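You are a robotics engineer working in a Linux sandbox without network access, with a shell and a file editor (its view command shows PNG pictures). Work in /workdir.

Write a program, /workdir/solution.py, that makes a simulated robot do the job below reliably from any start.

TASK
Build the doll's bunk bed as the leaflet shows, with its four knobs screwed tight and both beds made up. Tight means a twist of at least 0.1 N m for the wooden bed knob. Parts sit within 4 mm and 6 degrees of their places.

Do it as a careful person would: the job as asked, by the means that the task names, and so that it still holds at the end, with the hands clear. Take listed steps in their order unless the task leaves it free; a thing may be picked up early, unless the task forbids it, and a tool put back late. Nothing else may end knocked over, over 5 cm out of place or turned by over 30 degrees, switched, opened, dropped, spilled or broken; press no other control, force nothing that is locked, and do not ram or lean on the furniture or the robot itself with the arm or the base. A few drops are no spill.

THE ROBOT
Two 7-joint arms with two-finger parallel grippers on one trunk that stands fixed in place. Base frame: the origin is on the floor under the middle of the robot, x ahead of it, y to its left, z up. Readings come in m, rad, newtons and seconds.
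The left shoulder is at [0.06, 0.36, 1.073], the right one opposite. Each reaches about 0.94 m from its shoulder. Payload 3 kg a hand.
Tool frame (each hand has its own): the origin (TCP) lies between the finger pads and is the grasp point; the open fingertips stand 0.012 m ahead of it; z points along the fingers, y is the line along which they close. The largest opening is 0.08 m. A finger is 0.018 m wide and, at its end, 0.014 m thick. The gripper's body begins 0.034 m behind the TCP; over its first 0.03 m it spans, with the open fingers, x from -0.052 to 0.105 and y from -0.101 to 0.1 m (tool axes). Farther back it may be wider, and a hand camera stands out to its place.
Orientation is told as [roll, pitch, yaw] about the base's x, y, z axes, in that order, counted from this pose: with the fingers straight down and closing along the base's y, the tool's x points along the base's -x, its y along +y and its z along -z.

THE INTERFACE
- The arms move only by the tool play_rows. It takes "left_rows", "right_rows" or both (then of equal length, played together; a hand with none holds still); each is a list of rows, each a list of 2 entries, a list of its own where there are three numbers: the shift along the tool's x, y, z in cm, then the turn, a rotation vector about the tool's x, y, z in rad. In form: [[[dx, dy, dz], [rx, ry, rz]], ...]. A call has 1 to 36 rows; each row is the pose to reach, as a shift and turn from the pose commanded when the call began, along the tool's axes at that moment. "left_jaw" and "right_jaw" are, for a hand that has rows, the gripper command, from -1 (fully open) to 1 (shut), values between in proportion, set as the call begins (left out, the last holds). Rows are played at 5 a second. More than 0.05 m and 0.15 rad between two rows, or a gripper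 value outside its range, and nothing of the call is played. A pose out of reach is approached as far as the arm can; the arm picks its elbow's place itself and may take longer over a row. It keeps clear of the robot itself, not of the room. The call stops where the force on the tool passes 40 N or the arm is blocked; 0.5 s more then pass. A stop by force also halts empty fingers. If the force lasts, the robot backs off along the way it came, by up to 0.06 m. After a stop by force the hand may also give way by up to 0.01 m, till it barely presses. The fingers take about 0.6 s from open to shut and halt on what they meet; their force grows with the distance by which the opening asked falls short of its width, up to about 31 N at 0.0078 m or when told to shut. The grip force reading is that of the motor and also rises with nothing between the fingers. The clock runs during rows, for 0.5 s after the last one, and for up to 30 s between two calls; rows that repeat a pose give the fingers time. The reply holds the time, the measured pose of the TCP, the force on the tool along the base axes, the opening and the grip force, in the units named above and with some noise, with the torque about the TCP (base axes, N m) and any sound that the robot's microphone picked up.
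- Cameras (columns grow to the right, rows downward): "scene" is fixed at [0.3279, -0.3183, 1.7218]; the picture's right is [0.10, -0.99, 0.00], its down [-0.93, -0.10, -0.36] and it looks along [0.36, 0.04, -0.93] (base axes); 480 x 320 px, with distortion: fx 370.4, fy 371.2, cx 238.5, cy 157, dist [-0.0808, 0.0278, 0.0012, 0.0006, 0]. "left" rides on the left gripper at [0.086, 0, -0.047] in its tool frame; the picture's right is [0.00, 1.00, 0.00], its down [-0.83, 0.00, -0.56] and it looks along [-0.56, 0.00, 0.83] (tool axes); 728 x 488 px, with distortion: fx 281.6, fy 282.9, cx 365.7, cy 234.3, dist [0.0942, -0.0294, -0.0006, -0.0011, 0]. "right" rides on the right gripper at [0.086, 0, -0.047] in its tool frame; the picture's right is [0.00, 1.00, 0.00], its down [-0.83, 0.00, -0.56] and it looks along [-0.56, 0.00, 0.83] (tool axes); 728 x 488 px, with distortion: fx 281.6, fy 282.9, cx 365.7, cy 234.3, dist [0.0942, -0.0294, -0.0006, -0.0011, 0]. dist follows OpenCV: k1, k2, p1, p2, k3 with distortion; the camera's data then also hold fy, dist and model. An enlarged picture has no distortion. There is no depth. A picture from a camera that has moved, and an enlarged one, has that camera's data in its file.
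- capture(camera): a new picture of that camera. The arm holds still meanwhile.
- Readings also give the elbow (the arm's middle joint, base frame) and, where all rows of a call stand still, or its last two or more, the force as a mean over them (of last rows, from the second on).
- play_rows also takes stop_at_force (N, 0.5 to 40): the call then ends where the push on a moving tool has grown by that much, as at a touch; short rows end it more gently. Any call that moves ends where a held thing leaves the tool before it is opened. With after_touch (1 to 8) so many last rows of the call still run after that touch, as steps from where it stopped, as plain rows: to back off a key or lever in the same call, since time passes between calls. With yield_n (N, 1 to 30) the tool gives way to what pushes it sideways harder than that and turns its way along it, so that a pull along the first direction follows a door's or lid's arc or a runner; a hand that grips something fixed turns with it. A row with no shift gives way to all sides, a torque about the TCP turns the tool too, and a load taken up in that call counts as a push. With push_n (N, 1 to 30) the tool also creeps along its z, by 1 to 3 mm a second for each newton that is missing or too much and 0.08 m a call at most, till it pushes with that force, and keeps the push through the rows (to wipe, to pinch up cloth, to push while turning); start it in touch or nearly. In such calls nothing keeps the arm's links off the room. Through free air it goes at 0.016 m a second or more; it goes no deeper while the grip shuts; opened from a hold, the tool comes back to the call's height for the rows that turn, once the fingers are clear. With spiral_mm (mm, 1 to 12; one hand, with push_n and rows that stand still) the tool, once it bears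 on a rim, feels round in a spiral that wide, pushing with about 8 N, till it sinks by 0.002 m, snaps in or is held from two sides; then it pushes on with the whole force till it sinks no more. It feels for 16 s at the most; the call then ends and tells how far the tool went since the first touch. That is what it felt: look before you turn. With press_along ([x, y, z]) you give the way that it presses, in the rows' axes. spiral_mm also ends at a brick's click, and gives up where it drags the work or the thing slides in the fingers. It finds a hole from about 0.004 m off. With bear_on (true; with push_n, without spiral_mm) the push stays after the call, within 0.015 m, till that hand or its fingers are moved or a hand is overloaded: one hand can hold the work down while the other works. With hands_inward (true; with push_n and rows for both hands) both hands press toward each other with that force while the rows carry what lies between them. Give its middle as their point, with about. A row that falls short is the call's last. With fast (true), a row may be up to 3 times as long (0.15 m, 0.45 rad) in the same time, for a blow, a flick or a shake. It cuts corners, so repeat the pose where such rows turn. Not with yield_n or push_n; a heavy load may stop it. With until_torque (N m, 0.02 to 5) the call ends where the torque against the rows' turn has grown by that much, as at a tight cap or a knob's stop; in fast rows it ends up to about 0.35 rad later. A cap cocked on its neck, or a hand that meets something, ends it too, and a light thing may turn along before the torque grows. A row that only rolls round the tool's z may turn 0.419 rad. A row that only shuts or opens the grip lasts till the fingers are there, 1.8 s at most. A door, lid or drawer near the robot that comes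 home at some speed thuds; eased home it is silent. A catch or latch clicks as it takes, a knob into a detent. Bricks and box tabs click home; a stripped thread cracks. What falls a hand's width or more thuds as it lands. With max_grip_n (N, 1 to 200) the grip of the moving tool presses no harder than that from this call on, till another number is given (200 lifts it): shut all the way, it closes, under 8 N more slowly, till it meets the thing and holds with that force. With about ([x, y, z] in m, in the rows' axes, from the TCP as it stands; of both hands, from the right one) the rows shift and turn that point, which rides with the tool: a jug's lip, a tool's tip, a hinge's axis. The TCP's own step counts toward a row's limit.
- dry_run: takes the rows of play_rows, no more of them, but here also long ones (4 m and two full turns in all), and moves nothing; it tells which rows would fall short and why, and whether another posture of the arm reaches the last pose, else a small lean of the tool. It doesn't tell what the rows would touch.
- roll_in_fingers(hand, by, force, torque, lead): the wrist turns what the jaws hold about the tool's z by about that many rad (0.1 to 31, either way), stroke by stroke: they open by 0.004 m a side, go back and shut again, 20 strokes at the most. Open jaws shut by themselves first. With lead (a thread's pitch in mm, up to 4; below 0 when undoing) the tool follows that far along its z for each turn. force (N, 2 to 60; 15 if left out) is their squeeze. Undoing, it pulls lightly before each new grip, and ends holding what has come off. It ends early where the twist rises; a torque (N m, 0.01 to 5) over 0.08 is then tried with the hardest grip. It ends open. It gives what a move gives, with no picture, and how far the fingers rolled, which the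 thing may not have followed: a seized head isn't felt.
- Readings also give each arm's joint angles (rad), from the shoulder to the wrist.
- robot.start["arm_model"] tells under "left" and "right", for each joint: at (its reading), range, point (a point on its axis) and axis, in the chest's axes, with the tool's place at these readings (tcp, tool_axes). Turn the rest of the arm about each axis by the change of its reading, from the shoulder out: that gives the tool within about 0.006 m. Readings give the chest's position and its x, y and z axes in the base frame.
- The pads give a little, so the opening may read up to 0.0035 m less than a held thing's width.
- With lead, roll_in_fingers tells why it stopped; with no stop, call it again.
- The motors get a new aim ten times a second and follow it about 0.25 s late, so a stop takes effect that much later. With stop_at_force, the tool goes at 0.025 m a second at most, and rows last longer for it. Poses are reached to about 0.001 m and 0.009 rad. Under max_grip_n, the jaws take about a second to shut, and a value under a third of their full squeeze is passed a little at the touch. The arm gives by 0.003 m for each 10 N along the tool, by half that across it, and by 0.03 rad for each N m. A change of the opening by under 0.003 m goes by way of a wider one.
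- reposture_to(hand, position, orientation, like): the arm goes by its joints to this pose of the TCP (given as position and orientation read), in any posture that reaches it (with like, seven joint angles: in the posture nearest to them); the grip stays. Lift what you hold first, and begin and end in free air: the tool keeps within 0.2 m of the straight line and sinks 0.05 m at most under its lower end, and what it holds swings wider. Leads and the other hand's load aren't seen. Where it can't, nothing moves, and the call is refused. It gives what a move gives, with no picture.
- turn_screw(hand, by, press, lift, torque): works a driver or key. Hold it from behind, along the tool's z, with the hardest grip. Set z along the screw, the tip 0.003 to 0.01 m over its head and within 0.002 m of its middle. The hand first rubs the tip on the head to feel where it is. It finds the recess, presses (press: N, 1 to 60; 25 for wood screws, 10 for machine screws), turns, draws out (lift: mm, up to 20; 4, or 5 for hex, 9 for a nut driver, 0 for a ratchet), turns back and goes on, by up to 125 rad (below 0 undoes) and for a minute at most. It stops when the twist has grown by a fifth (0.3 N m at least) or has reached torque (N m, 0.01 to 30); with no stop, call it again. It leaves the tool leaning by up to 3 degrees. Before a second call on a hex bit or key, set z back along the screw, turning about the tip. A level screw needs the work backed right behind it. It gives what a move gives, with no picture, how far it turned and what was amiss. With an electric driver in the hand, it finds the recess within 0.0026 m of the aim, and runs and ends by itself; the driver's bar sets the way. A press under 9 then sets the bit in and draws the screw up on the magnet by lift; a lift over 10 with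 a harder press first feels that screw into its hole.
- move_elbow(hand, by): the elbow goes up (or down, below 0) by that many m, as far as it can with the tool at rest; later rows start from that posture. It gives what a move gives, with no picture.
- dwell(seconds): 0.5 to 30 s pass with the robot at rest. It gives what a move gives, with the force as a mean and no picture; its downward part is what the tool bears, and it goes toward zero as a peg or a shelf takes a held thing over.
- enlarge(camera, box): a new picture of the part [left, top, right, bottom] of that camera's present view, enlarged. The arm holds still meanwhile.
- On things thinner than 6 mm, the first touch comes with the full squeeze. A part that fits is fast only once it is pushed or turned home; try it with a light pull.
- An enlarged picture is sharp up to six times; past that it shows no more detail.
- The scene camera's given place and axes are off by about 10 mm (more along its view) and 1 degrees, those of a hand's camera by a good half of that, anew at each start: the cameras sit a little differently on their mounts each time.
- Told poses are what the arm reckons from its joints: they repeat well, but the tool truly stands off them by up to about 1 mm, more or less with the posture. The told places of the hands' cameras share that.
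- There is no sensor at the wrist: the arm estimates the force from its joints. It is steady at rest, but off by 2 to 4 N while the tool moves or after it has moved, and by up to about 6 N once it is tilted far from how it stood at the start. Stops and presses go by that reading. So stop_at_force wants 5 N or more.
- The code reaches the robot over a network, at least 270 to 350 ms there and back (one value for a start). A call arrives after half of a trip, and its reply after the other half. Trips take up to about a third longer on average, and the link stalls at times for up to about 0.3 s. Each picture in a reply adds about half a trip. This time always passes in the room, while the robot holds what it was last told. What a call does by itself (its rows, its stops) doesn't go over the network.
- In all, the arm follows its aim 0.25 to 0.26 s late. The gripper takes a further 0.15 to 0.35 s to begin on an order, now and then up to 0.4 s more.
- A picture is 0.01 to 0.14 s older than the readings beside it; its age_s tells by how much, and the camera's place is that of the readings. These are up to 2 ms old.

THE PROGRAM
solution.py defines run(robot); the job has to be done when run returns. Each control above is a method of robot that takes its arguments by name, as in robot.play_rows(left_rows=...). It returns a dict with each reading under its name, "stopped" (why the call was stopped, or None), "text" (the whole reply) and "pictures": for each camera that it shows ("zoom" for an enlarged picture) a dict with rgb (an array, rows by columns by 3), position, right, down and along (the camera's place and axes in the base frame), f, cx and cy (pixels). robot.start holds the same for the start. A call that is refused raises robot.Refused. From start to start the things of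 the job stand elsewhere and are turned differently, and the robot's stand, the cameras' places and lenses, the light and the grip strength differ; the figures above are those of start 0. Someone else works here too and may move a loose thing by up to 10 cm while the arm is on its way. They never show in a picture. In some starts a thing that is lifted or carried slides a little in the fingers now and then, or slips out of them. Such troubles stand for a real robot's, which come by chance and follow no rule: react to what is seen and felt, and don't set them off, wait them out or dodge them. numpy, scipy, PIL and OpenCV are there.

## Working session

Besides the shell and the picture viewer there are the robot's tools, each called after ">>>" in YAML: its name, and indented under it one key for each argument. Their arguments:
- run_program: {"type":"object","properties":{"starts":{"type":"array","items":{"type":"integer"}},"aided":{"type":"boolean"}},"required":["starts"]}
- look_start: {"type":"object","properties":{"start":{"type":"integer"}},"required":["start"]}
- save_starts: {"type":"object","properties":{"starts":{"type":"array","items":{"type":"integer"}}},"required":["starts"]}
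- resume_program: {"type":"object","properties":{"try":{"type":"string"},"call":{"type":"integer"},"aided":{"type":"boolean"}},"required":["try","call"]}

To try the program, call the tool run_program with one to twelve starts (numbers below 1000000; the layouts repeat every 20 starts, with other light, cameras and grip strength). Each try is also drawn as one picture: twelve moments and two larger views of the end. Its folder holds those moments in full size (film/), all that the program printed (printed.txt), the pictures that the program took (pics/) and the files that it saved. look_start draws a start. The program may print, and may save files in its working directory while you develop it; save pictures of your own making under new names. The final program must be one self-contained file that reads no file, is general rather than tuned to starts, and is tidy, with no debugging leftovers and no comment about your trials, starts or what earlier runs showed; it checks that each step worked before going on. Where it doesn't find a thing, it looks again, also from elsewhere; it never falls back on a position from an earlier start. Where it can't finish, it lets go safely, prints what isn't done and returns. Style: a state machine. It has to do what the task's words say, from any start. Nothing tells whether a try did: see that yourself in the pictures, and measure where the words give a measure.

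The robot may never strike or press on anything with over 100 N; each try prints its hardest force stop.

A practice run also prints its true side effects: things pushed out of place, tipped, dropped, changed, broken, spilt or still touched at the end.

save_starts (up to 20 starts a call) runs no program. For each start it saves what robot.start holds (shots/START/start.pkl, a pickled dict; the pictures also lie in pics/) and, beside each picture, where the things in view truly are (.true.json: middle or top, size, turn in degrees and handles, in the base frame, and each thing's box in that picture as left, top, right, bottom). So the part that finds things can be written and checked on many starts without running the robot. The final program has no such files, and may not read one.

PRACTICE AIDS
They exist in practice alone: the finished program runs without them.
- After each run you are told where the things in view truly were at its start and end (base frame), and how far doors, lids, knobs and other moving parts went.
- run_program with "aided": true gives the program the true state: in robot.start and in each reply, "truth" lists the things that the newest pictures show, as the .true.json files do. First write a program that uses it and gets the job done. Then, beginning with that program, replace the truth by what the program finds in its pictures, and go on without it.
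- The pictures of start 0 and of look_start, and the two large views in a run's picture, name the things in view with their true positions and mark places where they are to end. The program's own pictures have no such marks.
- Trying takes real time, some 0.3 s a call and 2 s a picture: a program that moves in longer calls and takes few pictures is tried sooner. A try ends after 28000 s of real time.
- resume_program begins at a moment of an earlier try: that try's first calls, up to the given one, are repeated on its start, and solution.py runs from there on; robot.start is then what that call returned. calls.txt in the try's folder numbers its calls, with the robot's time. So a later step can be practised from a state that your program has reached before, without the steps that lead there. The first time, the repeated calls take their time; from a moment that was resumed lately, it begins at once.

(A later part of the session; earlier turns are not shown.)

>>> run_program:
  starts: [100,101,102,103,104,105,106,107,108,109,110,111]
  aided: false

```text
start 100: the program ran to its end; ended at 1165 s after 479 calls; force stops 0; side effects: none; picture: runs/030_start100/film.png
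truly, at the start (base frame, m): upper bunk frame middle [0.898, -0.339, 0.737], turned -45.0 degrees; bed post middle [0.488, 0.099, 0.788], turned -45.0 degrees; bed post middle [0.53, 0.057, 0.788], turned -45.0 degrees; bed post middle [0.573, 0.014, 0.788], turned -45.0 degrees; bed post middle [0.615, -0.028, 0.788], turned -45.0 degrees; doll mattress middle [0.795, -0.392, 0.74], turned -45.0 degrees; blue doll pillow middle [0.885, -0.482, 0.737], turned -45.0 degrees; doll mattress middle [0.728, -0.46, 0.74], turned -45.0 degrees; purple doll pillow middle [0.818, -0.549, 0.737], turned -45.0 degrees; guard rail middle [0.467, -0.156, 0.749], turned -45.0 degrees; bunk ladder middle [0.368, -0.064, 0.798], turned -45.0 degrees; wooden bed knob middle [0.438, 0.049, 0.739], turned -45.0 degrees; wooden bed knob middle [0.481, 0.007, 0.739], turned -45.0 degrees; wooden bed knob middle [0.523, -0.035, 0.739], turned -45.0 degrees; wooden bed knob middle [0.566, -0.078, 0.739], turned -45.0 degrees; lower bunk frame middle [0.668, -0.202, 0.749], turned -45.0 degrees
truly, at the end (base frame, m): upper bunk frame middle [0.678, -0.203, 0.852], turned -48.0 degrees; bed post middle [0.591, -0.162, 0.811], turned -49.0 degrees; bed post middle [0.709, -0.294, 0.811], turned -49.0 degrees; bed post middle [0.648, -0.111, 0.811], turned -49.0 degrees; bed post middle [0.766, -0.244, 0.811], turned -49.0 degrees; doll mattress middle [0.678, -0.203, 0.761], turned -48.0 degrees; blue doll pillow middle [0.641, -0.16, 0.78], turned -48.0 degrees; doll mattress middle [0.678, -0.203, 0.86], turned -48.0 degrees; purple doll pillow middle [0.64, -0.16, 0.879], turned -49.0 degrees; guard rail middle [0.637, -0.208, 0.869], turned -49.0 degrees; bunk ladder middle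 [0.685, -0.269, 0.798], turned -49.0 degrees; wooden bed knob middle [0.766, -0.244, 0.87], turned -105.0 degrees; wooden bed knob middle [0.709, -0.294, 0.87], turned -124.0 degrees; wooden bed knob middle [0.591, -0.162, 0.87], turned -57.0 degrees; wooden bed knob middle [0.648, -0.111, 0.87], turned -48.0 degrees
approach: the upper frame is not where it was
The bunk bed is built.

start 101: the program ran to its end; ended at 1137 s after 458 calls; force stops 0; side effects: none; picture: runs/030_start101/film.png
truly, at the start (base frame, m): upper bunk frame middle [0.898, -0.339, 0.737], turned -45.0 degrees; bed post middle [0.488, 0.099, 0.788], turned -45.0 degrees; bed post middle [0.53, 0.057, 0.788], turned -45.0 degrees; bed post middle [0.573, 0.014, 0.788], turned -45.0 degrees; bed post middle [0.615, -0.028, 0.788], turned -45.0 degrees; doll mattress middle [0.795, -0.392, 0.74], turned -45.0 degrees; blue doll pillow middle [0.885, -0.482, 0.737], turned -45.0 degrees; doll mattress middle [0.728, -0.46, 0.74], turned -45.0 degrees; purple doll pillow middle [0.818, -0.549, 0.737], turned -45.0 degrees; guard rail middle [0.467, -0.156, 0.749], turned -45.0 degrees; bunk ladder middle [0.368, -0.064, 0.798], turned -45.0 degrees; wooden bed knob middle [0.438, 0.049, 0.739], turned -45.0 degrees; wooden bed knob middle [0.481, 0.007, 0.739], turned -45.0 degrees; wooden bed knob middle [0.523, -0.035, 0.739], turned -45.0 degrees; wooden bed knob middle [0.566, -0.078, 0.739], turned -45.0 degrees; lower bunk frame middle [0.668, -0.202, 0.749], turned -45.0 degrees
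truly, at the end (base frame, m): upper bunk frame middle [0.671, -0.199, 0.852], turned -49.0 degrees; bed post middle [0.584, -0.156, 0.811], turned -51.0 degrees; bed post middle [0.7, -0.291, 0.811], turned -50.0 degrees; bed post middle [0.641, -0.107, 0.811], turned -51.0 degrees; bed post middle [0.757, -0.241, 0.811], turned -48.0 degrees; doll mattress middle [0.67, -0.198, 0.761], turned -49.0 degrees; blue doll pillow middle [0.633, -0.158, 0.78], turned -48.0 degrees; doll mattress middle [0.67, -0.199, 0.86], turned -49.0 degrees; purple doll pillow middle [0.632, -0.155, 0.879], turned -49.0 degrees; guard rail middle [0.629, -0.203, 0.869], turned -49.0 degrees; bunk ladder middle [0.676, -0.265, 0.798], turned -49.0 degrees; wooden bed knob middle [0.757, -0.241, 0.87], turned -108.0 degrees; wooden bed knob middle [0.7, -0.291, 0.87], turned -130.0 degrees; wooden bed knob middle [0.641, -0.107, 0.87], turned -131.0 degrees; wooden bed knob middle [0.584, -0.156, 0.87], turned 8.0 degrees
The bunk bed is built.

start 102: the program ran to its end; ended at 1164 s after 479 calls; force stops 0; side effects: none; picture: runs/030_start102/film.png
truly, at the start (base frame, m): upper bunk frame middle [0.898, -0.339, 0.737], turned -45.0 degrees; bed post middle [0.488, 0.099, 0.788], turned -45.0 degrees; bed post middle [0.53, 0.057, 0.788], turned -45.0 degrees; bed post middle [0.573, 0.014, 0.788], turned -45.0 degrees; bed post middle [0.615, -0.028, 0.788], turned -45.0 degrees; doll mattress middle [0.795, -0.392, 0.74], turned -45.0 degrees; blue doll pillow middle [0.885, -0.482, 0.737], turned -45.0 degrees; doll mattress middle [0.728, -0.46, 0.74], turned -45.0 degrees; purple doll pillow middle [0.818, -0.549, 0.737], turned -45.0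 degrees; guard rail middle [0.467, -0.156, 0.749], turned -45.0 degrees; wooden bed knob middle [0.438, 0.049, 0.739], turned -45.0 degrees; wooden bed knob middle [0.481, 0.007, 0.739], turned -45.0 degrees; wooden bed knob middle [0.523, -0.035, 0.739], turned -45.0 degrees; wooden bed knob middle [0.566, -0.078, 0.739], turned -45.0 degrees; doll bunk leaflet middle [0.846, -0.034, 0.853], turned -44.0 degrees; lower bunk frame middle [0.668, -0.202, 0.749], turned -45.0 degrees
truly, at the end (base frame, m): upper bunk frame middle [0.67, -0.201, 0.852], turned -46.0 degrees; bed post middle [0.58, -0.164, 0.811], turned -47.0 degrees; bed post middle [0.704, -0.29, 0.811], turned -47.0 degrees; bed post middle [0.634, -0.111, 0.811], turned -47.0 degrees; bed post middle [0.758, -0.237, 0.811], turned -43.0 degrees; doll mattress middle [0.669, -0.201, 0.761], turned -45.0 degrees; blue doll pillow middle [0.63, -0.161, 0.78], turned -46.0 degrees; doll mattress middle [0.668, -0.201, 0.86], turned -45.0 degrees; purple doll pillow middle [0.629, -0.159, 0.879], turned -46.0 degrees; guard rail middle [0.628, -0.208, 0.869], turned -46.0 degrees; bunk ladder middle [0.679, -0.266, 0.798], turned -47.0 degrees; wooden bed knob middle [0.758, -0.237, 0.87], turned -106.0 degrees; wooden bed knob middle [0.704, -0.29, 0.87], turned -127.0 degrees; wooden bed knob middle [0.634, -0.111, 0.87], turned -82.0 degrees; wooden bed knob middle [0.58, -0.164, 0.87], turned 7.0 degrees
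catch_thread: the knob does not take on its thread
The bunk bed is built.

start 103: the program ran to its end; ended at 1199 s after 497 calls; force stops 0; side effects: none; picture: runs/030_start103/film.png
truly, at the start (base frame, m): upper bunk frame middle [0.898, -0.339, 0.737], turned -45.0 degrees; bed post middle [0.488, 0.099, 0.788], turned -45.0 degrees; bed post middle [0.53, 0.057, 0.788], turned -45.0 degrees; bed post middle [0.573, 0.014, 0.788], turned -45.0 degrees; bed post middle [0.615, -0.028, 0.788], turned -45.0 degrees; doll mattress middle [0.795, -0.392, 0.74], turned -45.0 degrees; blue doll pillow middle [0.885, -0.482, 0.737], turned -45.0 degrees; doll mattress middle [0.728, -0.46, 0.74], turned -45.0 degrees; purple doll pillow middle [0.818, -0.549, 0.737], turned -45.0 degrees; guard rail middle [0.467, -0.156, 0.749], turned -45.0 degrees; bunk ladder middle [0.368, -0.064, 0.798], turned -45.0 degrees; wooden bed knob middle [0.438, 0.049, 0.739], turned -45.0 degrees; wooden bed knob middle [0.481, 0.007, 0.739], turned -45.0 degrees; wooden bed knob middle [0.523, -0.035, 0.739], turned -45.0 degrees; wooden bed knob middle [0.566, -0.078, 0.739], turned -45.0 degrees; doll bunk leaflet middle [0.825, 0.0, 0.853], turned -41.0 degrees
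truly, at the end (base frame, m): upper bunk frame middle [0.673, -0.209, 0.852], turned -51.0 degrees; bed post middle [0.589, -0.165, 0.811], turned -52.0 degrees; bed post middle [0.7, -0.303, 0.811], turned -52.0 degrees; bed post middle [0.648, -0.117, 0.811], turned -52.0 degrees; bed post middle [0.759, -0.255, 0.811], turned -53.0 degrees; doll mattress middle [0.672, -0.209, 0.761], turned -51.0 degrees; blue doll pillow middle [0.637, -0.165, 0.78], turned -51.0 degrees; doll mattress middle [0.672, -0.209, 0.86], turned -51.0 degrees; purple doll pillow middle [0.637, -0.165, 0.879], turned -51.0 degrees; guard rail middle [0.631, -0.213, 0.869], turned -51.0 degrees; bunk ladder middle [0.675, -0.276, 0.798], turned -51.0 degrees; wooden bed knob middle [0.759, -0.255, 0.87], turned -112.0 degrees; wooden bed knob middle [0.7, -0.303, 0.87], turned -135.0 degrees; wooden bed knob middle [0.648, -0.117, 0.87], turned -130.0 degrees; wooden bed knob middle [0.589, -0.165, 0.87], turned 11.0 degrees
catch_thread: the knob does not take on its thread
The bunk bed is built.

start 104: the program ran to its end; ended at 1121 s after 461 calls; force stops 0; side effects: none; picture: runs/030_start104/film.png
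truly, at the start (base frame, m): upper bunk frame middle [0.898, -0.34, 0.737], turned -45.0 degrees; bed post middle [0.488, 0.099, 0.788], turned -45.0 degrees; bed post middle [0.53, 0.056, 0.788], turned -45.0 degrees; bed post middle [0.573, 0.014, 0.788], turned -45.0 degrees; bed post middle [0.615, -0.028, 0.788], turned -45.0 degrees; doll mattress middle [0.795, -0.393, 0.74], turned -45.0 degrees; blue doll pillow middle [0.885, -0.482, 0.737], turned -45.0 degrees; doll mattress middle [0.728, -0.46, 0.74], turned -45.0 degrees; purple doll pillow middle [0.818, -0.55, 0.737], turned -45.0 degrees; guard rail middle [0.467, -0.156, 0.749], turned -45.0 degrees; bunk ladder middle [0.368, -0.064, 0.798], turned -45.0 degrees; wooden bed knob middle [0.438, 0.049, 0.739], turned -45.0 degrees; wooden bed knob middle [0.481, 0.007, 0.739], turned -45.0 degrees; wooden bed knob middle [0.523, -0.035, 0.739], turned -45.0 degrees; wooden bed knob middle [0.566, -0.078, 0.739], turned -45.0 degrees; lower bunk frame middle [0.668, -0.202, 0.749], turned -45.0 degrees
truly, at the end (base frame, m): upper bunk frame middle [0.672, -0.197, 0.852], turned -47.0 degrees; bed post middle [0.583, -0.159, 0.811], turned -47.0 degrees; bed post middle [0.705, -0.288, 0.811], turned -48.0 degrees; bed post middle [0.638, -0.107, 0.811], turned -48.0 degrees; bed post middle [0.76, -0.236, 0.811], turned -48.0 degrees; doll mattress middle [0.671, -0.199, 0.761], turned -47.0 degrees; blue doll pillow middle [0.633, -0.157, 0.78], turned -47.0 degrees; doll mattress middle [0.671, -0.198, 0.86], turned -47.0 degrees; purple doll pillow middle [0.632, -0.155, 0.879], turned -46.0 degrees; guard rail middle [0.63, -0.203, 0.869], turned -47.0 degrees; bunk ladder middle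 [0.68, -0.262, 0.798], turned -47.0 degrees; wooden bed knob middle [0.76, -0.236, 0.87], turned -102.0 degrees; wooden bed knob middle [0.705, -0.288, 0.87], turned -124.0 degrees; wooden bed knob middle [0.639, -0.108, 0.87], turned -109.0 degrees; wooden bed knob middle [0.583, -0.159, 0.87], turned 13.0 degrees
The bunk bed is built.

start 105: the program ran to its end; ended at 1122 s after 458 calls; force stops 0; side effects: none; picture: runs/030_start105/film.png
truly, at the start (base frame, m): upper bunk frame middle [0.898, -0.339, 0.737], turned -45.0 degrees; bed post middle [0.488, 0.099, 0.788], turned -45.0 degrees; bed post middle [0.53, 0.057, 0.788], turned -45.0 degrees; bed post middle [0.573, 0.014, 0.788], turned -45.0 degrees; bed post middle [0.615, -0.028, 0.788], turned -45.0 degrees; doll mattress middle [0.795, -0.392, 0.74], turned -45.0 degrees; blue doll pillow middle [0.885, -0.482, 0.737], turned -45.0 degrees; doll mattress middle [0.728, -0.46, 0.74], turned -45.0 degrees; purple doll pillow middle [0.818, -0.549, 0.737], turned -45.0 degrees; guard rail middle [0.467, -0.156, 0.749], turned -45.0 degrees; bunk ladder middle [0.368, -0.064, 0.798], turned -45.0 degrees; wooden bed knob middle [0.438, 0.049, 0.739], turned -45.0 degrees; wooden bed knob middle [0.481, 0.007, 0.739], turned -45.0 degrees; wooden bed knob middle [0.523, -0.035, 0.739], turned -45.0 degrees; wooden bed knob middle [0.566, -0.078, 0.739], turned -45.0 degrees; doll bunk leaflet middle [0.834, -0.009, 0.853], turned -47.0 degrees
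truly, at the end (base frame, m): upper bunk frame middle [0.673, -0.203, 0.852], turned -46.0 degrees; bed post middle [0.585, -0.165, 0.811], turned -47.0 degrees; bed post middle [0.708, -0.293, 0.811], turned -47.0 degrees; bed post middle [0.64, -0.112, 0.811], turned -47.0 degrees; bed post middle [0.763, -0.241, 0.811], turned -47.0 degrees; doll mattress middle [0.674, -0.203, 0.761], turned -46.0 degrees; blue doll pillow middle [0.635, -0.162, 0.78], turned -46.0 degrees; doll mattress middle [0.673, -0.203, 0.86], turned -46.0 degrees; purple doll pillow middle [0.633, -0.162, 0.879], turned -46.0 degrees; guard rail middle [0.632, -0.209, 0.869], turned -46.0 degrees; bunk ladder middle [0.681, -0.269, 0.798], turned -46.0 degrees; wooden bed knob middle [0.763, -0.241, 0.87], turned -100.0 degrees; wooden bed knob middle [0.708, -0.293, 0.87], turned -120.0 degrees; wooden bed knob middle [0.64, -0.112, 0.87], turned -72.0 degrees; wooden bed knob middle [0.585, -0.165, 0.87], turned 20.0 degrees
The bunk bed is built.

start 106: the program ran to its end; ended at 1172 s after 493 calls; force stops 0; side effects: none; picture: runs/030_start106/film.png
truly, at the start (base frame, m): upper bunk frame middle [0.898, -0.339, 0.737], turned -45.0 degrees; bed post middle [0.488, 0.099, 0.788], turned -45.0 degrees; bed post middle [0.53, 0.057, 0.788], turned -45.0 degrees; bed post middle [0.573, 0.014, 0.788], turned -45.0 degrees; bed post middle [0.615, -0.028, 0.788], turned -45.0 degrees; doll mattress middle [0.795, -0.392, 0.74], turned -45.0 degrees; blue doll pillow middle [0.885, -0.482, 0.737], turned -45.0 degrees; doll mattress middle [0.728, -0.46, 0.74], turned -45.0 degrees; purple doll pillow middle [0.818, -0.549, 0.737], turned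 -45.0 degrees; guard rail middle [0.467, -0.156, 0.749], turned -45.0 degrees; bunk ladder middle [0.368, -0.064, 0.798], turned -45.0 degrees; wooden bed knob middle [0.438, 0.049, 0.739], turned -45.0 degrees; wooden bed knob middle [0.481, 0.007, 0.739], turned -45.0 degrees; wooden bed knob middle [0.523, -0.035, 0.739], turned -45.0 degrees; wooden bed knob middle [0.566, -0.078, 0.739], turned -45.0 degrees; doll bunk leaflet middle [0.83, -0.005, 0.853], turned -44.0 degrees
truly, at the end (base frame, m): upper bunk frame middle [0.673, -0.204, 0.852], turned -48.0 degrees; bed post middle [0.586, -0.163, 0.811], turned -49.0 degrees; bed post middle [0.704, -0.296, 0.811], turned -50.0 degrees; bed post middle [0.642, -0.113, 0.811], turned -49.0 degrees; bed post middle [0.761, -0.246, 0.811], turned -51.0 degrees; doll mattress middle [0.673, -0.204, 0.761], turned -49.0 degrees; blue doll pillow middle [0.636, -0.162, 0.78], turned -48.0 degrees; doll mattress middle [0.672, -0.204, 0.86], turned -48.0 degrees; purple doll pillow middle [0.635, -0.161, 0.879], turned -48.0 degrees; guard rail middle [0.631, -0.208, 0.869], turned -48.0 degrees; bunk ladder middle [0.68, -0.27, 0.798], turned -48.0 degrees; wooden bed knob middle [0.761, -0.246, 0.87], turned -119.0 degrees; wooden bed knob middle [0.704, -0.296, 0.87], turned -131.0 degrees; wooden bed knob middle [0.642, -0.113, 0.87], turned -122.0 degrees; wooden bed knob middle [0.586, -0.163, 0.87], turned 17.0 degrees
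catch_thread: the knob does not take on its thread
The bunk bed is built.

start 107: the program ran to its end; ended at 1415 s after 444 calls; force stops 0; side effects: none; picture: runs/030_start107/film.png
truly, at the start (base frame, m): upper bunk frame middle [0.898, -0.339, 0.737], turned -45.0 degrees; bed post middle [0.488, 0.099, 0.788], turned -45.0 degrees; bed post middle [0.53, 0.057, 0.788], turned -45.0 degrees; bed post middle [0.573, 0.014, 0.788], turned -45.0 degrees; bed post middle [0.615, -0.028, 0.788], turned -45.0 degrees; doll mattress middle [0.795, -0.392, 0.74], turned -45.0 degrees; blue doll pillow middle [0.885, -0.482, 0.737], turned -45.0 degrees; doll mattress middle [0.728, -0.46, 0.74], turned -45.0 degrees; purple doll pillow middle [0.818, -0.549, 0.737], turned -45.0 degrees; guard rail middle [0.467, -0.156, 0.749], turned -45.0 degrees; bunk ladder middle [0.368, -0.064, 0.798], turned -45.0 degrees; wooden bed knob middle [0.438, 0.049, 0.739], turned -45.0 degrees; wooden bed knob middle [0.481, 0.007, 0.739], turned -45.0 degrees; wooden bed knob middle [0.523, -0.035, 0.739], turned -45.0 degrees; wooden bed knob middle [0.566, -0.078, 0.739], turned -45.0 degrees; green project board middle [0.647, -0.223, 0.738], turned -45.0 degrees
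truly, at the end (base frame, m): upper bunk frame middle [0.668, -0.199, 0.852], turned -50.0 degrees; bed post middle [0.582, -0.155, 0.811], turned -52.0 degrees; bed post middle [0.697, -0.292, 0.811], turned -54.0 degrees; bed post middle [0.64, -0.106, 0.811], turned -53.0 degrees; bed post middle [0.755, -0.243, 0.811], turned -49.0 degrees; doll mattress middle [0.668, -0.199, 0.761], turned -49.0 degrees; blue doll pillow middle [0.633, -0.156, 0.78], turned -50.0 degrees; doll mattress middle [0.728, -0.46, 0.74], turned -45.0 degrees; purple doll pillow middle [0.818, -0.549, 0.737], turned -45.0 degrees; guard rail middle [0.467, -0.156, 0.749], turned -45.0 degrees; bunk ladder middle [0.368, -0.064, 0.798], turned -45.0 degrees; wooden bed knob middle [0.697, -0.292, 0.872], turned 180.0 degrees; wooden bed knob middle [0.64, -0.106, 0.872], turned 107.0 degrees; wooden bed knob middle [0.572, -0.131, 0.739], turned -123.0 degrees; wooden bed knob middle [0.582, -0.155, 0.872], turned -119.0 degrees
run_down: the knob slipped out of the fingers
clear_way: there is no way to take the knob
clear_way: there is no way to take the knob
clear_way: there is no way to take the knob
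clear_way: there is no way to take the knob
clear_way: there is no way to take the knob
clear_way: there is no way to take the knob
clear_way: there is no way to take the knob
clear_way: there is no way to take the knob
clear_way: there is no way to take the knob
Not done: knob, mattress, purple pillow, ladder, guard rail, tightening a knob, tightening a knob, tightening a knob

start 108: the program ran to its end; ended at 1163 s after 471 calls; force stops 0; side effects: none; picture: runs/030_start108/film.png
truly, at the start (base frame, m): upper bunk frame middle [0.898, -0.339, 0.737], turned -45.0 degrees; bed post middle [0.488, 0.099, 0.788], turned -45.0 degrees; bed post middle [0.53, 0.057, 0.788], turned -45.0 degrees; bed post middle [0.573, 0.014, 0.788], turned -45.0 degrees; bed post middle [0.615, -0.028, 0.788], turned -45.0 degrees; doll mattress middle [0.795, -0.392, 0.74], turned -45.0 degrees; blue doll pillow middle [0.885, -0.482, 0.737], turned -45.0 degrees; doll mattress middle [0.728, -0.46, 0.74], turned -45.0 degrees; purple doll pillow middle [0.818, -0.549, 0.737], turned -45.0 degrees; guard rail middle [0.467, -0.156, 0.749], turned -45.0 degrees; bunk ladder middle [0.368, -0.064, 0.798], turned -45.0 degrees; wooden bed knob middle [0.438, 0.049, 0.739], turned -45.0 degrees; wooden bed knob middle [0.481, 0.007, 0.739], turned -45.0 degrees; wooden bed knob middle [0.523, -0.035, 0.739], turned -45.0 degrees; wooden bed knob middle [0.566, -0.078, 0.739], turned -45.0 degrees; lower bunk frame middle [0.668, -0.202, 0.749], turned -45.0 degrees
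truly, at the end (base frame, m): upper bunk frame middle [0.672, -0.201, 0.852], turned -47.0 degrees; bed post middle [0.584, -0.162, 0.811], turned -49.0 degrees; bed post middle [0.704, -0.292, 0.811], turned -49.0 degrees; bed post middle [0.64, -0.11, 0.811], turned -49.0 degrees; bed post middle [0.76, -0.241, 0.811], turned -49.0 degrees; doll mattress middle [0.67, -0.201, 0.761], turned -47.0 degrees; blue doll pillow middle [0.631, -0.16, 0.78], turned -47.0 degrees; doll mattress middle [0.672, -0.2, 0.86], turned -48.0 degrees; purple doll pillow middle [0.633, -0.159, 0.879], turned -48.0 degrees; guard rail middle [0.631, -0.207, 0.869], turned -47.0 degrees; bunk ladder middle [0.681, -0.267, 0.798], turned -47.0 degrees; wooden bed knob middle [0.76, -0.241, 0.87], turned -106.0 degrees; wooden bed knob middle [0.704, -0.292, 0.87], turned -124.0 degrees; wooden bed knob middle [0.584, -0.162, 0.87], turned -56.0 degrees; wooden bed knob middle [0.64, -0.11, 0.87], turned -50.0 degrees
align: the bed is not where it was
The bunk bed is built.

start 109: the program ran to its end; ended at 1194 s after 501 calls; force stops 0; side effects: none; picture: runs/030_start109/film.png
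truly, at the start (base frame, m): upper bunk frame middle [0.898, -0.339, 0.737], turned -45.0 degrees; bed post middle [0.488, 0.099, 0.788], turned -45.0 degrees; bed post middle [0.53, 0.057, 0.788], turned -45.0 degrees; bed post middle [0.573, 0.014, 0.788], turned -45.0 degrees; bed post middle [0.615, -0.028, 0.788], turned -45.0 degrees; doll mattress middle [0.795, -0.392, 0.74], turned -45.0 degrees; blue doll pillow middle [0.885, -0.482, 0.737], turned -45.0 degrees; doll mattress middle [0.728, -0.46, 0.74], turned -45.0 degrees; purple doll pillow middle [0.818, -0.549, 0.737], turned -45.0 degrees; guard rail middle [0.467, -0.156, 0.749], turned -45.0 degrees; bunk ladder middle [0.368, -0.064, 0.798], turned -45.0 degrees; wooden bed knob middle [0.438, 0.049, 0.739], turned -45.0 degrees; wooden bed knob middle [0.481, 0.007, 0.739], turned -45.0 degrees; wooden bed knob middle [0.523, -0.035, 0.739], turned -45.0 degrees; wooden bed knob middle [0.566, -0.078, 0.739], turned -45.0 degrees; lower bunk frame middle [0.668, -0.202, 0.749], turned -45.0 degrees
truly, at the end (base frame, m): upper bunk frame middle [0.668, -0.205, 0.852], turned -51.0 degrees; bed post middle [0.584, -0.159, 0.811], turned -52.0 degrees; bed post middle [0.694, -0.298, 0.811], turned -52.0 degrees; bed post middle [0.644, -0.112, 0.811], turned -52.0 degrees; bed post middle [0.754, -0.251, 0.811], turned -52.0 degrees; doll mattress middle [0.668, -0.205, 0.761], turned -51.0 degrees; blue doll pillow middle [0.634, -0.165, 0.78], turned -51.0 degrees; doll mattress middle [0.668, -0.205, 0.86], turned -51.0 degrees; purple doll pillow middle [0.633, -0.161, 0.879], turned -51.0 degrees; guard rail middle [0.626, -0.208, 0.869], turned -52.0 degrees; bunk ladder middle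 [0.67, -0.271, 0.798], turned -52.0 degrees; wooden bed knob middle [0.754, -0.251, 0.87], turned -115.0 degrees; wooden bed knob middle [0.694, -0.298, 0.87], turned -133.0 degrees; wooden bed knob middle [0.644, -0.112, 0.87], turned -101.0 degrees; wooden bed knob middle [0.584, -0.159, 0.87], turned 9.0 degrees
grasp: the fingers missed the knob
The bunk bed is built.

start 110: the program ran to its end; ended at 1155 s after 465 calls; force stops 0; side effects: none; picture: runs/030_start110/film.png
truly, at the start (base frame, m): upper bunk frame middle [0.898, -0.339, 0.737], turned -45.0 degrees; bed post middle [0.488, 0.099, 0.788], turned -45.0 degrees; bed post middle [0.53, 0.057, 0.788], turned -45.0 degrees; bed post middle [0.573, 0.014, 0.788], turned -45.0 degrees; bed post middle [0.615, -0.028, 0.788], turned -45.0 degrees; doll mattress middle [0.795, -0.392, 0.74], turned -45.0 degrees; blue doll pillow middle [0.885, -0.482, 0.737], turned -45.0 degrees; doll mattress middle [0.728, -0.46, 0.74], turned -45.0 degrees; purple doll pillow middle [0.818, -0.549, 0.737], turned -45.0 degrees; guard rail middle [0.467, -0.156, 0.749], turned -45.0 degrees; bunk ladder middle [0.368, -0.064, 0.798], turned -45.0 degrees; wooden bed knob middle [0.438, 0.049, 0.739], turned -45.0 degrees; wooden bed knob middle [0.481, 0.007, 0.739], turned -45.0 degrees; wooden bed knob middle [0.523, -0.035, 0.739], turned -45.0 degrees; wooden bed knob middle [0.566, -0.078, 0.739], turned -45.0 degrees; doll bunk leaflet middle [0.863, -0.035, 0.853], turned -49.0 degrees
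truly, at the end (base frame, m): upper bunk frame middle [0.67, -0.203, 0.852], turned -47.0 degrees; bed post middle [0.583, -0.164, 0.811], turned -48.0 degrees; bed post middle [0.703, -0.295, 0.811], turned -48.0 degrees; bed post middle [0.639, -0.113, 0.811], turned -46.0 degrees; bed post middle [0.759, -0.243, 0.811], turned -49.0 degrees; doll mattress middle [0.67, -0.204, 0.761], turned -47.0 degrees; blue doll pillow middle [0.632, -0.163, 0.78], turned -47.0 degrees; doll mattress middle [0.67, -0.204, 0.86], turned -47.0 degrees; purple doll pillow middle [0.631, -0.161, 0.879], turned -48.0 degrees; guard rail middle [0.628, -0.209, 0.869], turned -47.0 degrees; bunk ladder middle [0.677, -0.269, 0.798], turned -47.0 degrees; wooden bed knob middle [0.759, -0.243, 0.87], turned -105.0 degrees; wooden bed knob middle [0.703, -0.295, 0.87], turned -123.0 degrees; wooden bed knob middle [0.639, -0.113, 0.87], turned -117.0 degrees; wooden bed knob middle [0.583, -0.164, 0.87], turned 16.0 degrees
The bunk bed is built.

start 111: the program ran to its end; ended at 1288 s after 513 calls; force stops 0; side effects: none; picture: runs/030_start111/film.png
truly, at the start (base frame, m): upper bunk frame middle [0.898, -0.34, 0.737], turned -45.0 degrees; bed post middle [0.488, 0.099, 0.788], turned -45.0 degrees; bed post middle [0.53, 0.056, 0.788], turned -45.0 degrees; bed post middle [0.573, 0.014, 0.788], turned -45.0 degrees; bed post middle [0.615, -0.028, 0.788], turned -45.0 degrees; doll mattress middle [0.795, -0.393, 0.74], turned -45.0 degrees; blue doll pillow middle [0.885, -0.482, 0.737], turned -45.0 degrees; doll mattress middle [0.728, -0.46, 0.74], turned -45.0 degrees; purple doll pillow middle [0.818, -0.55, 0.737], turned -45.0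 degrees; guard rail middle [0.467, -0.156, 0.749], turned -45.0 degrees; bunk ladder middle [0.368, -0.064, 0.798], turned -45.0 degrees; wooden bed knob middle [0.438, 0.049, 0.739], turned -45.0 degrees; wooden bed knob middle [0.481, 0.007, 0.739], turned -45.0 degrees; wooden bed knob middle [0.523, -0.035, 0.739], turned -45.0 degrees; wooden bed knob middle [0.566, -0.078, 0.739], turned -45.0 degrees; lower bunk frame middle [0.668, -0.202, 0.749], turned -45.0 degrees
truly, at the end (base frame, m): upper bunk frame middle [0.565, -0.172, 0.852], turned -123.0 degrees; bed post middle [0.582, -0.076, 0.811], turned -123.0 degrees; bed post middle [0.486, -0.226, 0.811], turned -124.0 degrees; bed post middle [0.646, -0.118, 0.811], turned -124.0 degrees; bed post middle [0.549, -0.267, 0.811], turned -124.0 degrees; doll mattress middle [0.565, -0.171, 0.761], turned -123.0 degrees; blue doll pillow middle [0.593, -0.124, 0.78], turned -123.0 degrees; doll mattress middle [0.565, -0.174, 0.86], turned -123.0 degrees; purple doll pillow middle [0.598, -0.123, 0.879], turned -123.0 degrees; guard rail middle [0.549, -0.133, 0.869], turned 57.0 degrees; bunk ladder middle [0.504, -0.197, 0.798], turned -122.0 degrees; wooden bed knob middle [0.549, -0.267, 0.87], turned 157.0 degrees; wooden bed knob middle [0.486, -0.226, 0.87], turned -121.0 degrees; wooden bed knob middle [0.646, -0.118, 0.87], turned 157.0 degrees; wooden bed knob middle [0.582, -0.076, 0.87], turned -65.0 degrees
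inspect: the purple pillow does not sit right
The bunk bed is built.
```

```bash
cd /workdir; ls runs/030_start111 | head; wc -l runs/030_start111/calls.txt; head -5 runs/030_start111/calls.txt | cut -c1-250; ls runs/030_start111/pics | wc -l; ls runs/030_start111/pics | head -5; ls runs/030_start111/film
```

```text
calls.txt
film
film.png
pics
printed.txt
solution.py
513 runs/030_start111/calls.txt
1 4.3 s play_rows
2 11.2 s play_rows
3 11.6 s capture
4 14.3 s play_rows
5 14.7 s capture
212
000_left.json
000_left.png
000_right.json
000_right.png
000_scene.json
00_0s.png
01_61s.png
02_102s.png
03_147s.png
04_214s.png
05_305s.png
06_431s.png
07_600s.png
08_830s.png
09_977s.png
10_1144s.png
11_1288s.png
```

View /workdir/runs/030_start111/film.png

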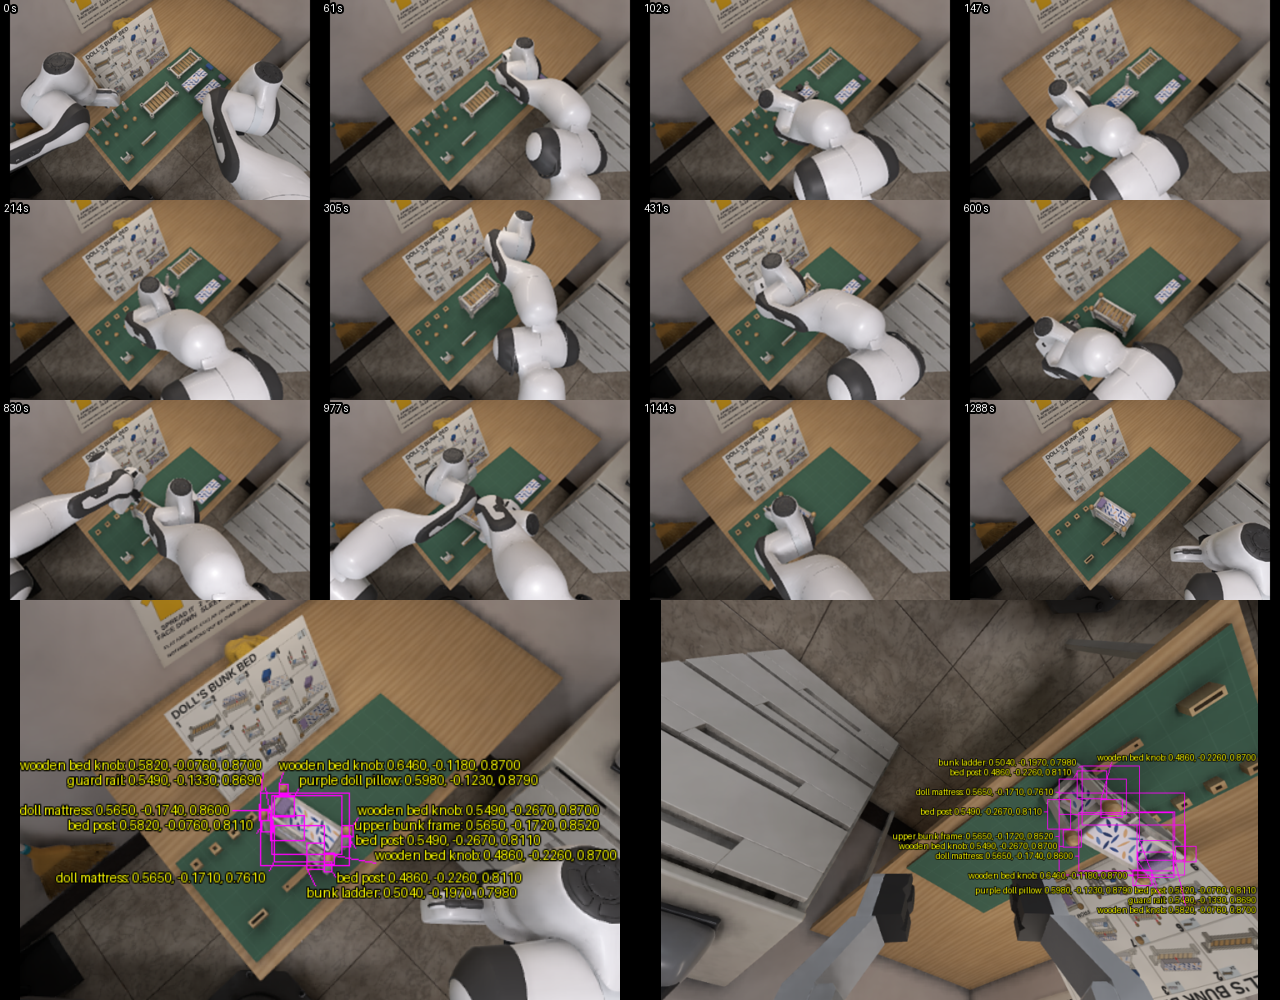

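View /workdir/runs/030_start107/film.png

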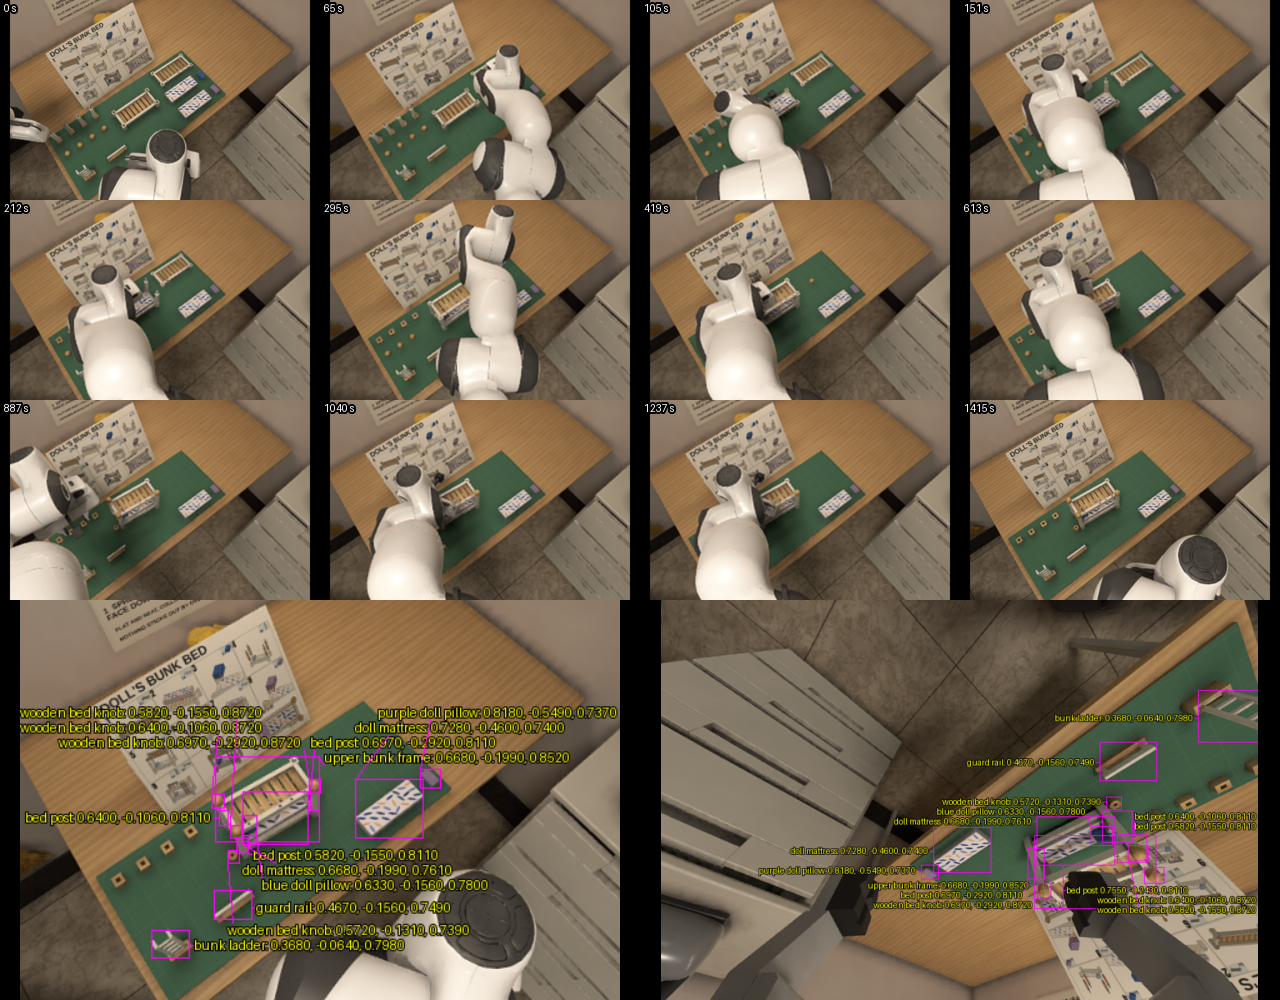

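```bash
cd /workdir && awk '$2>395 && $2<640' runs/030_start111/calls.txt | tr '\n' ';' | sed 's/ s play_rows/p/g; s/ s capture/ CAP/g; s/ s enlarge/ ENL/g'; echo; ls runs/030_start111/pics | grep png | tr '\n' ' '; echo; cat runs/030_start111/pics/060_right.json | head -c 900; echo;  awk '$2>330 && $2<760' runs/030_start107/calls.txt | tr '\n' ';' | sed 's/ s play_rows/p/g; s/ s capture/ CAP/g; s/ s enlarge/ ENL/g'
```

```text
177 398.1p;178 402.6p;179 406.9p;180 408.4p;181 410.3p;182 410.6 CAP;183 416.1p;184 419.8p;185 420.1 CAP;186 421.5p;187 424.4p;188 425.9p;189 427.6p;190 430.9p;191 431.2 CAP;192 433.9p;193 436.8p;194 440.1p;195 444.9p;196 449.2p;197 453.7p;198 458.0p;199 462.6p;200 466.9p;201 471.4p;202 476.0p;203 480.5p;204 484.8p;205 486.5p;206 488.4p;207 488.8 CAP;208 492.5p;209 492.8 CAP;210 493.4 ENL;211 497.1p;212 497.5 CAP;213 498.1 ENL;214 508.6p;215 509.0 CAP;216 510.3p;217 517.6p;218 519.1p;219 520.8p;220 524.3p;221 524.7 CAP;222 527.6p;223 530.5p;224 530.9 CAP;225 533.2p;226 534.5p;227 535.6p;228 536.0 CAP;229 537.9p;230 541.4p;231 545.9p;232 550.3p;233 554.8p;234 558.9p;235 563.4p;236 567.7p;237 572.0p;238 576.4p;239 580.6p;240 585.1p;241 586.6p;242 588.5p;243 588.9 CAP;244 594.4p;245 599.6p;246 600.0 CAP;247 601.3p;248 604.2p;249 605.8p;250 607.4p;251 611.6p;252 612.0 CAP;253 614.6p;254 618.0p;255 622.5p;256 626.8p;257 631.0p;258 635.5p;259 639.8p;
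000_left.png 000_right.png 000_scene.png 004_right.png 006_right.png 009_right.png 012_right.png 013_zoom.png 015_right.png 016_zoom.png 019_right.png 020_zoom.png 025_right.png 033_right.png 040_right.png 043_right.png 051_right.png 057_right.png 060_right.png 067_right.png 071_right.png 077_right.png 079_right.png 086_right.png 090_right.png 094_right.png 097_right.png 104_right.png 107_right.png 112_right.png 114_right.png 116_right.png 123_right.png 126_right.png 131_right.png 133_right.png 140_right.png 147_right.png 151_right.png 158_right.png 161_right.png 168_right.png 170_right.png 172_right.png 175_right.png 177_right.png 179_right.png 183_right.png 184_zoom.png 186_right.png 187_zoom.png 189_right.png 190_zoom.png 193_right.png 199_right.png 217_right.png 220_right.png 227_right.png 245_right.png 247_right.png 248_zoom.png 250_right.png 251_zoom.png 254_right.png 260_right.png 263_right.png 268_right.png 284_right.png 288_right.png 294_right.png 310_right.png 314_right.png 319_right.png 352_right.png 389_right.png 464_right.png 471_right.png 477_right.png 479_right.png 485_right.png 488_right.png 492_right.png 494_right.png 501_right.png 509_right.png 511_right.png 517_right.png 526_right.png 528_right.png 529_zoom.png 531_right.png 532_zoom.png 536_right.png 538_right.png 540_right.png 542_right.png 544_right.png 546_right.png 548_right.png 554_right.png 557_right.png 562_right.png 564_right.png 565_zoom.png 567_right.png 568_zoom.png 
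{"position": [0.5523, -0.085, 0.9189], "right": [-0.6741, 0.7386, 0.0038], "down": [0.6107, 0.5544, 0.5654], "along": [0.4155, 0.3835, -0.8248], "f": 281.6, "cx": 365.7, "cy": 234.3, "fy": 282.9, "dist": [0.0942, -0.0294, -0.0006, -0.0011, 0], "model": "radial", "age_s": 0.047}
157 330.3 ENL;158 335.3p;159 335.7 CAP;160 336.9p;161 343.0p;162 344.4p;163 345.9p;164 350.5p;165 350.8 CAP;166 353.4p;167 356.2p;168 359.5p;169 365.0p;170 369.4p;171 371.2p;172 373.1p;173 377.8p;174 378.1 CAP;175 380.8p;176 381.2 CAP;177 383.7p;178 384.0 CAP;179 389.1p;180 389.4 CAP;181 394.3p;182 394.7 CAP;183 399.6p;184 400.0 CAP;185 409.2p;186 412.9p;187 413.2 CAP;188 413.7 ENL;189 418.6p;190 418.9 CAP;191 419.4 ENL;192 424.3p;193 424.6 CAP;194 425.2 ENL;195 453.8p;196 454.1 CAP;197 455.4p;198 458.5p;199 459.9p;200 461.4p;201 465.9p;202 466.2 CAP;203 469.0p;204 472.2p;205 476.5p;206 480.6p;207 485.1p;208 489.3p;209 493.5p;210 497.8p;211 502.2p;212 506.6p;213 511.0p;214 515.3p;215 516.7p;216 518.5p;217 518.9 CAP;218 548.5p;219 553.7p;220 554.1 CAP;221 555.3p;222 558.2p;223 559.6p;224 561.0p;225 564.3p;226 564.7 CAP;227 567.4p;228 570.2p;229 573.5p;230 578.3p;231 582.4p;232 586.6p;233 590.9p;234 595.1p;235 599.4p;236 603.8p;237 608.0p;238 612.6p;239 616.9p;240 618.3p;241 620.2p;242 620.5 CAP;243 648.2p;244 651.1p;245 651.5 CAP;246 652.7p;247 655.6p;248 657.2p;249 658.7p;250 663.2p;251 663.6 CAP;252 666.2p;253 669.4p;254 673.9p;255 678.2p;256 682.7p;257 686.9p;258 691.1p;259 695.4p;260 699.9p;261 704.1p;262 708.5p;263 712.6p;264 714.5p;265 716.4p;266 716.7 CAP;267 739.6p;268 740.7p;269 745.8p;270 746.1 CAP;271 748.8p;272 749.2 CAP;273 751.6p;274 752.0 CAP;275 757.1p;276 757.4 CAP;
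```

```bash
cd /workdir && cat > dev/ps.py <<'EOF'
import sys,cv2,numpy as np,glob
name,cols=sys.argv[1],int(sys.argv[2]); ims=[]
for a in sys.argv[3:]:
    run,n=a.split(':'); f=glob.glob(f'/workdir/runs/{run}/pics/{int(n):03d}_*.png')[0]; im=cv2.resize(cv2.imread(f),(728,488))[::-1,::-1].copy()
    cv2.putText(im,a,(5,20),0,0.6,(0,255,255),1); ims.append(im)
while len(ims)%cols: ims.append(ims[0]*0)
cv2.imwrite(f'/workdir/pics/{name}.png',np.vstack([np.hstack(ims[i:i+cols]) for i in range(0,len(ims),cols)]))
EOF
python dev/ps.py m1 2 030_start111:217 030_start111:227 030_start111:245 030_start111:248; ls runs/030_start107/pics | grep png | tr '\n' ' ' | cut -c400-1300; awk '$2>255 && $2<335' runs/030_start107/calls.txt | tr '\n' ';' | sed 's/ s play_rows/p/g; s/ s capture/ CAP/g; s/ s enlarge/ ENL/g'
```

```text
ng 110_right.png 113_right.png 120_right.png 123_right.png 130_right.png 132_right.png 139_right.png 145_right.png 149_right.png 156_right.png 159_right.png 166_right.png 168_right.png 170_right.png 173_right.png 175_right.png 177_right.png 181_right.png 182_zoom.png 184_right.png 185_zoom.png 187_right.png 188_zoom.png 191_right.png 197_right.png 208_right.png 210_right.png 212_right.png 214_right.png 217_right.png 219_right.png 222_right.png 223_zoom.png 226_right.png 227_zoom.png 229_right.png 230_zoom.png 233_right.png 239_right.png 256_right.png 260_right.png 266_right.png 284_right.png 288_right.png 294_right.png 310_right.png 315_right.png 317_right.png 319_right.png 321_right.png 323_right.png 325_right.png 330_right.png 332_right.png 334_right.png 336_right.png 338_right.png 340_right.png 344_right.png 345_zoom.png 347_right.png 348_zoom.png 350_right.png 351_zoom.png 356_right.p
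123 256.0p;124 258.8p;125 260.3p;126 261.7p;127 266.2p;128 266.6 CAP;129 267.9p;130 272.9p;131 273.2 CAP;132 275.0p;133 276.4p;134 278.1p;135 280.4p;136 284.1p;137 284.6 CAP;138 287.0p;139 287.3 CAP;140 290.0p;141 290.4 CAP;142 295.5p;143 295.9 CAP;144 300.7p;145 301.1 CAP;146 306.0p;147 306.3 CAP;148 314.2p;149 317.9p;150 318.2 CAP;151 318.8 ENL;152 323.6p;153 324.0 CAP;154 324.6 ENL;155 329.4p;156 329.8 CAP;157 330.3 ENL;
```

View /workdir/pics/m1.png

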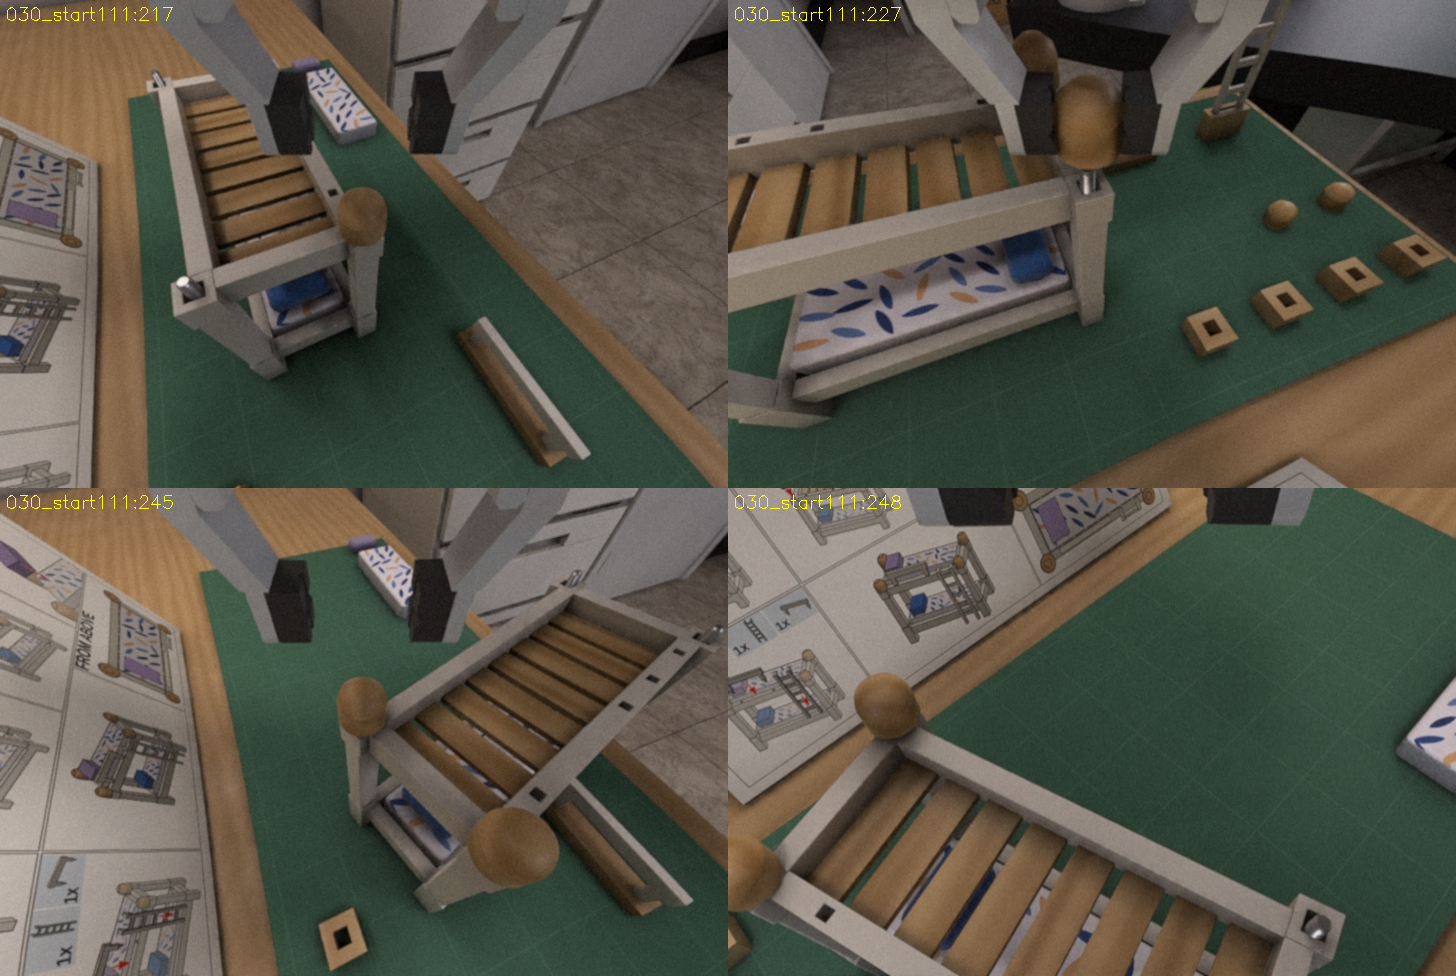

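```bash
cd /workdir && python dev/ps.py m1 2 030_start107:191 030_start107:197 030_start107:208 030_start107:210 030_start107:212 030_start107:344
```

```text
(no output)
```

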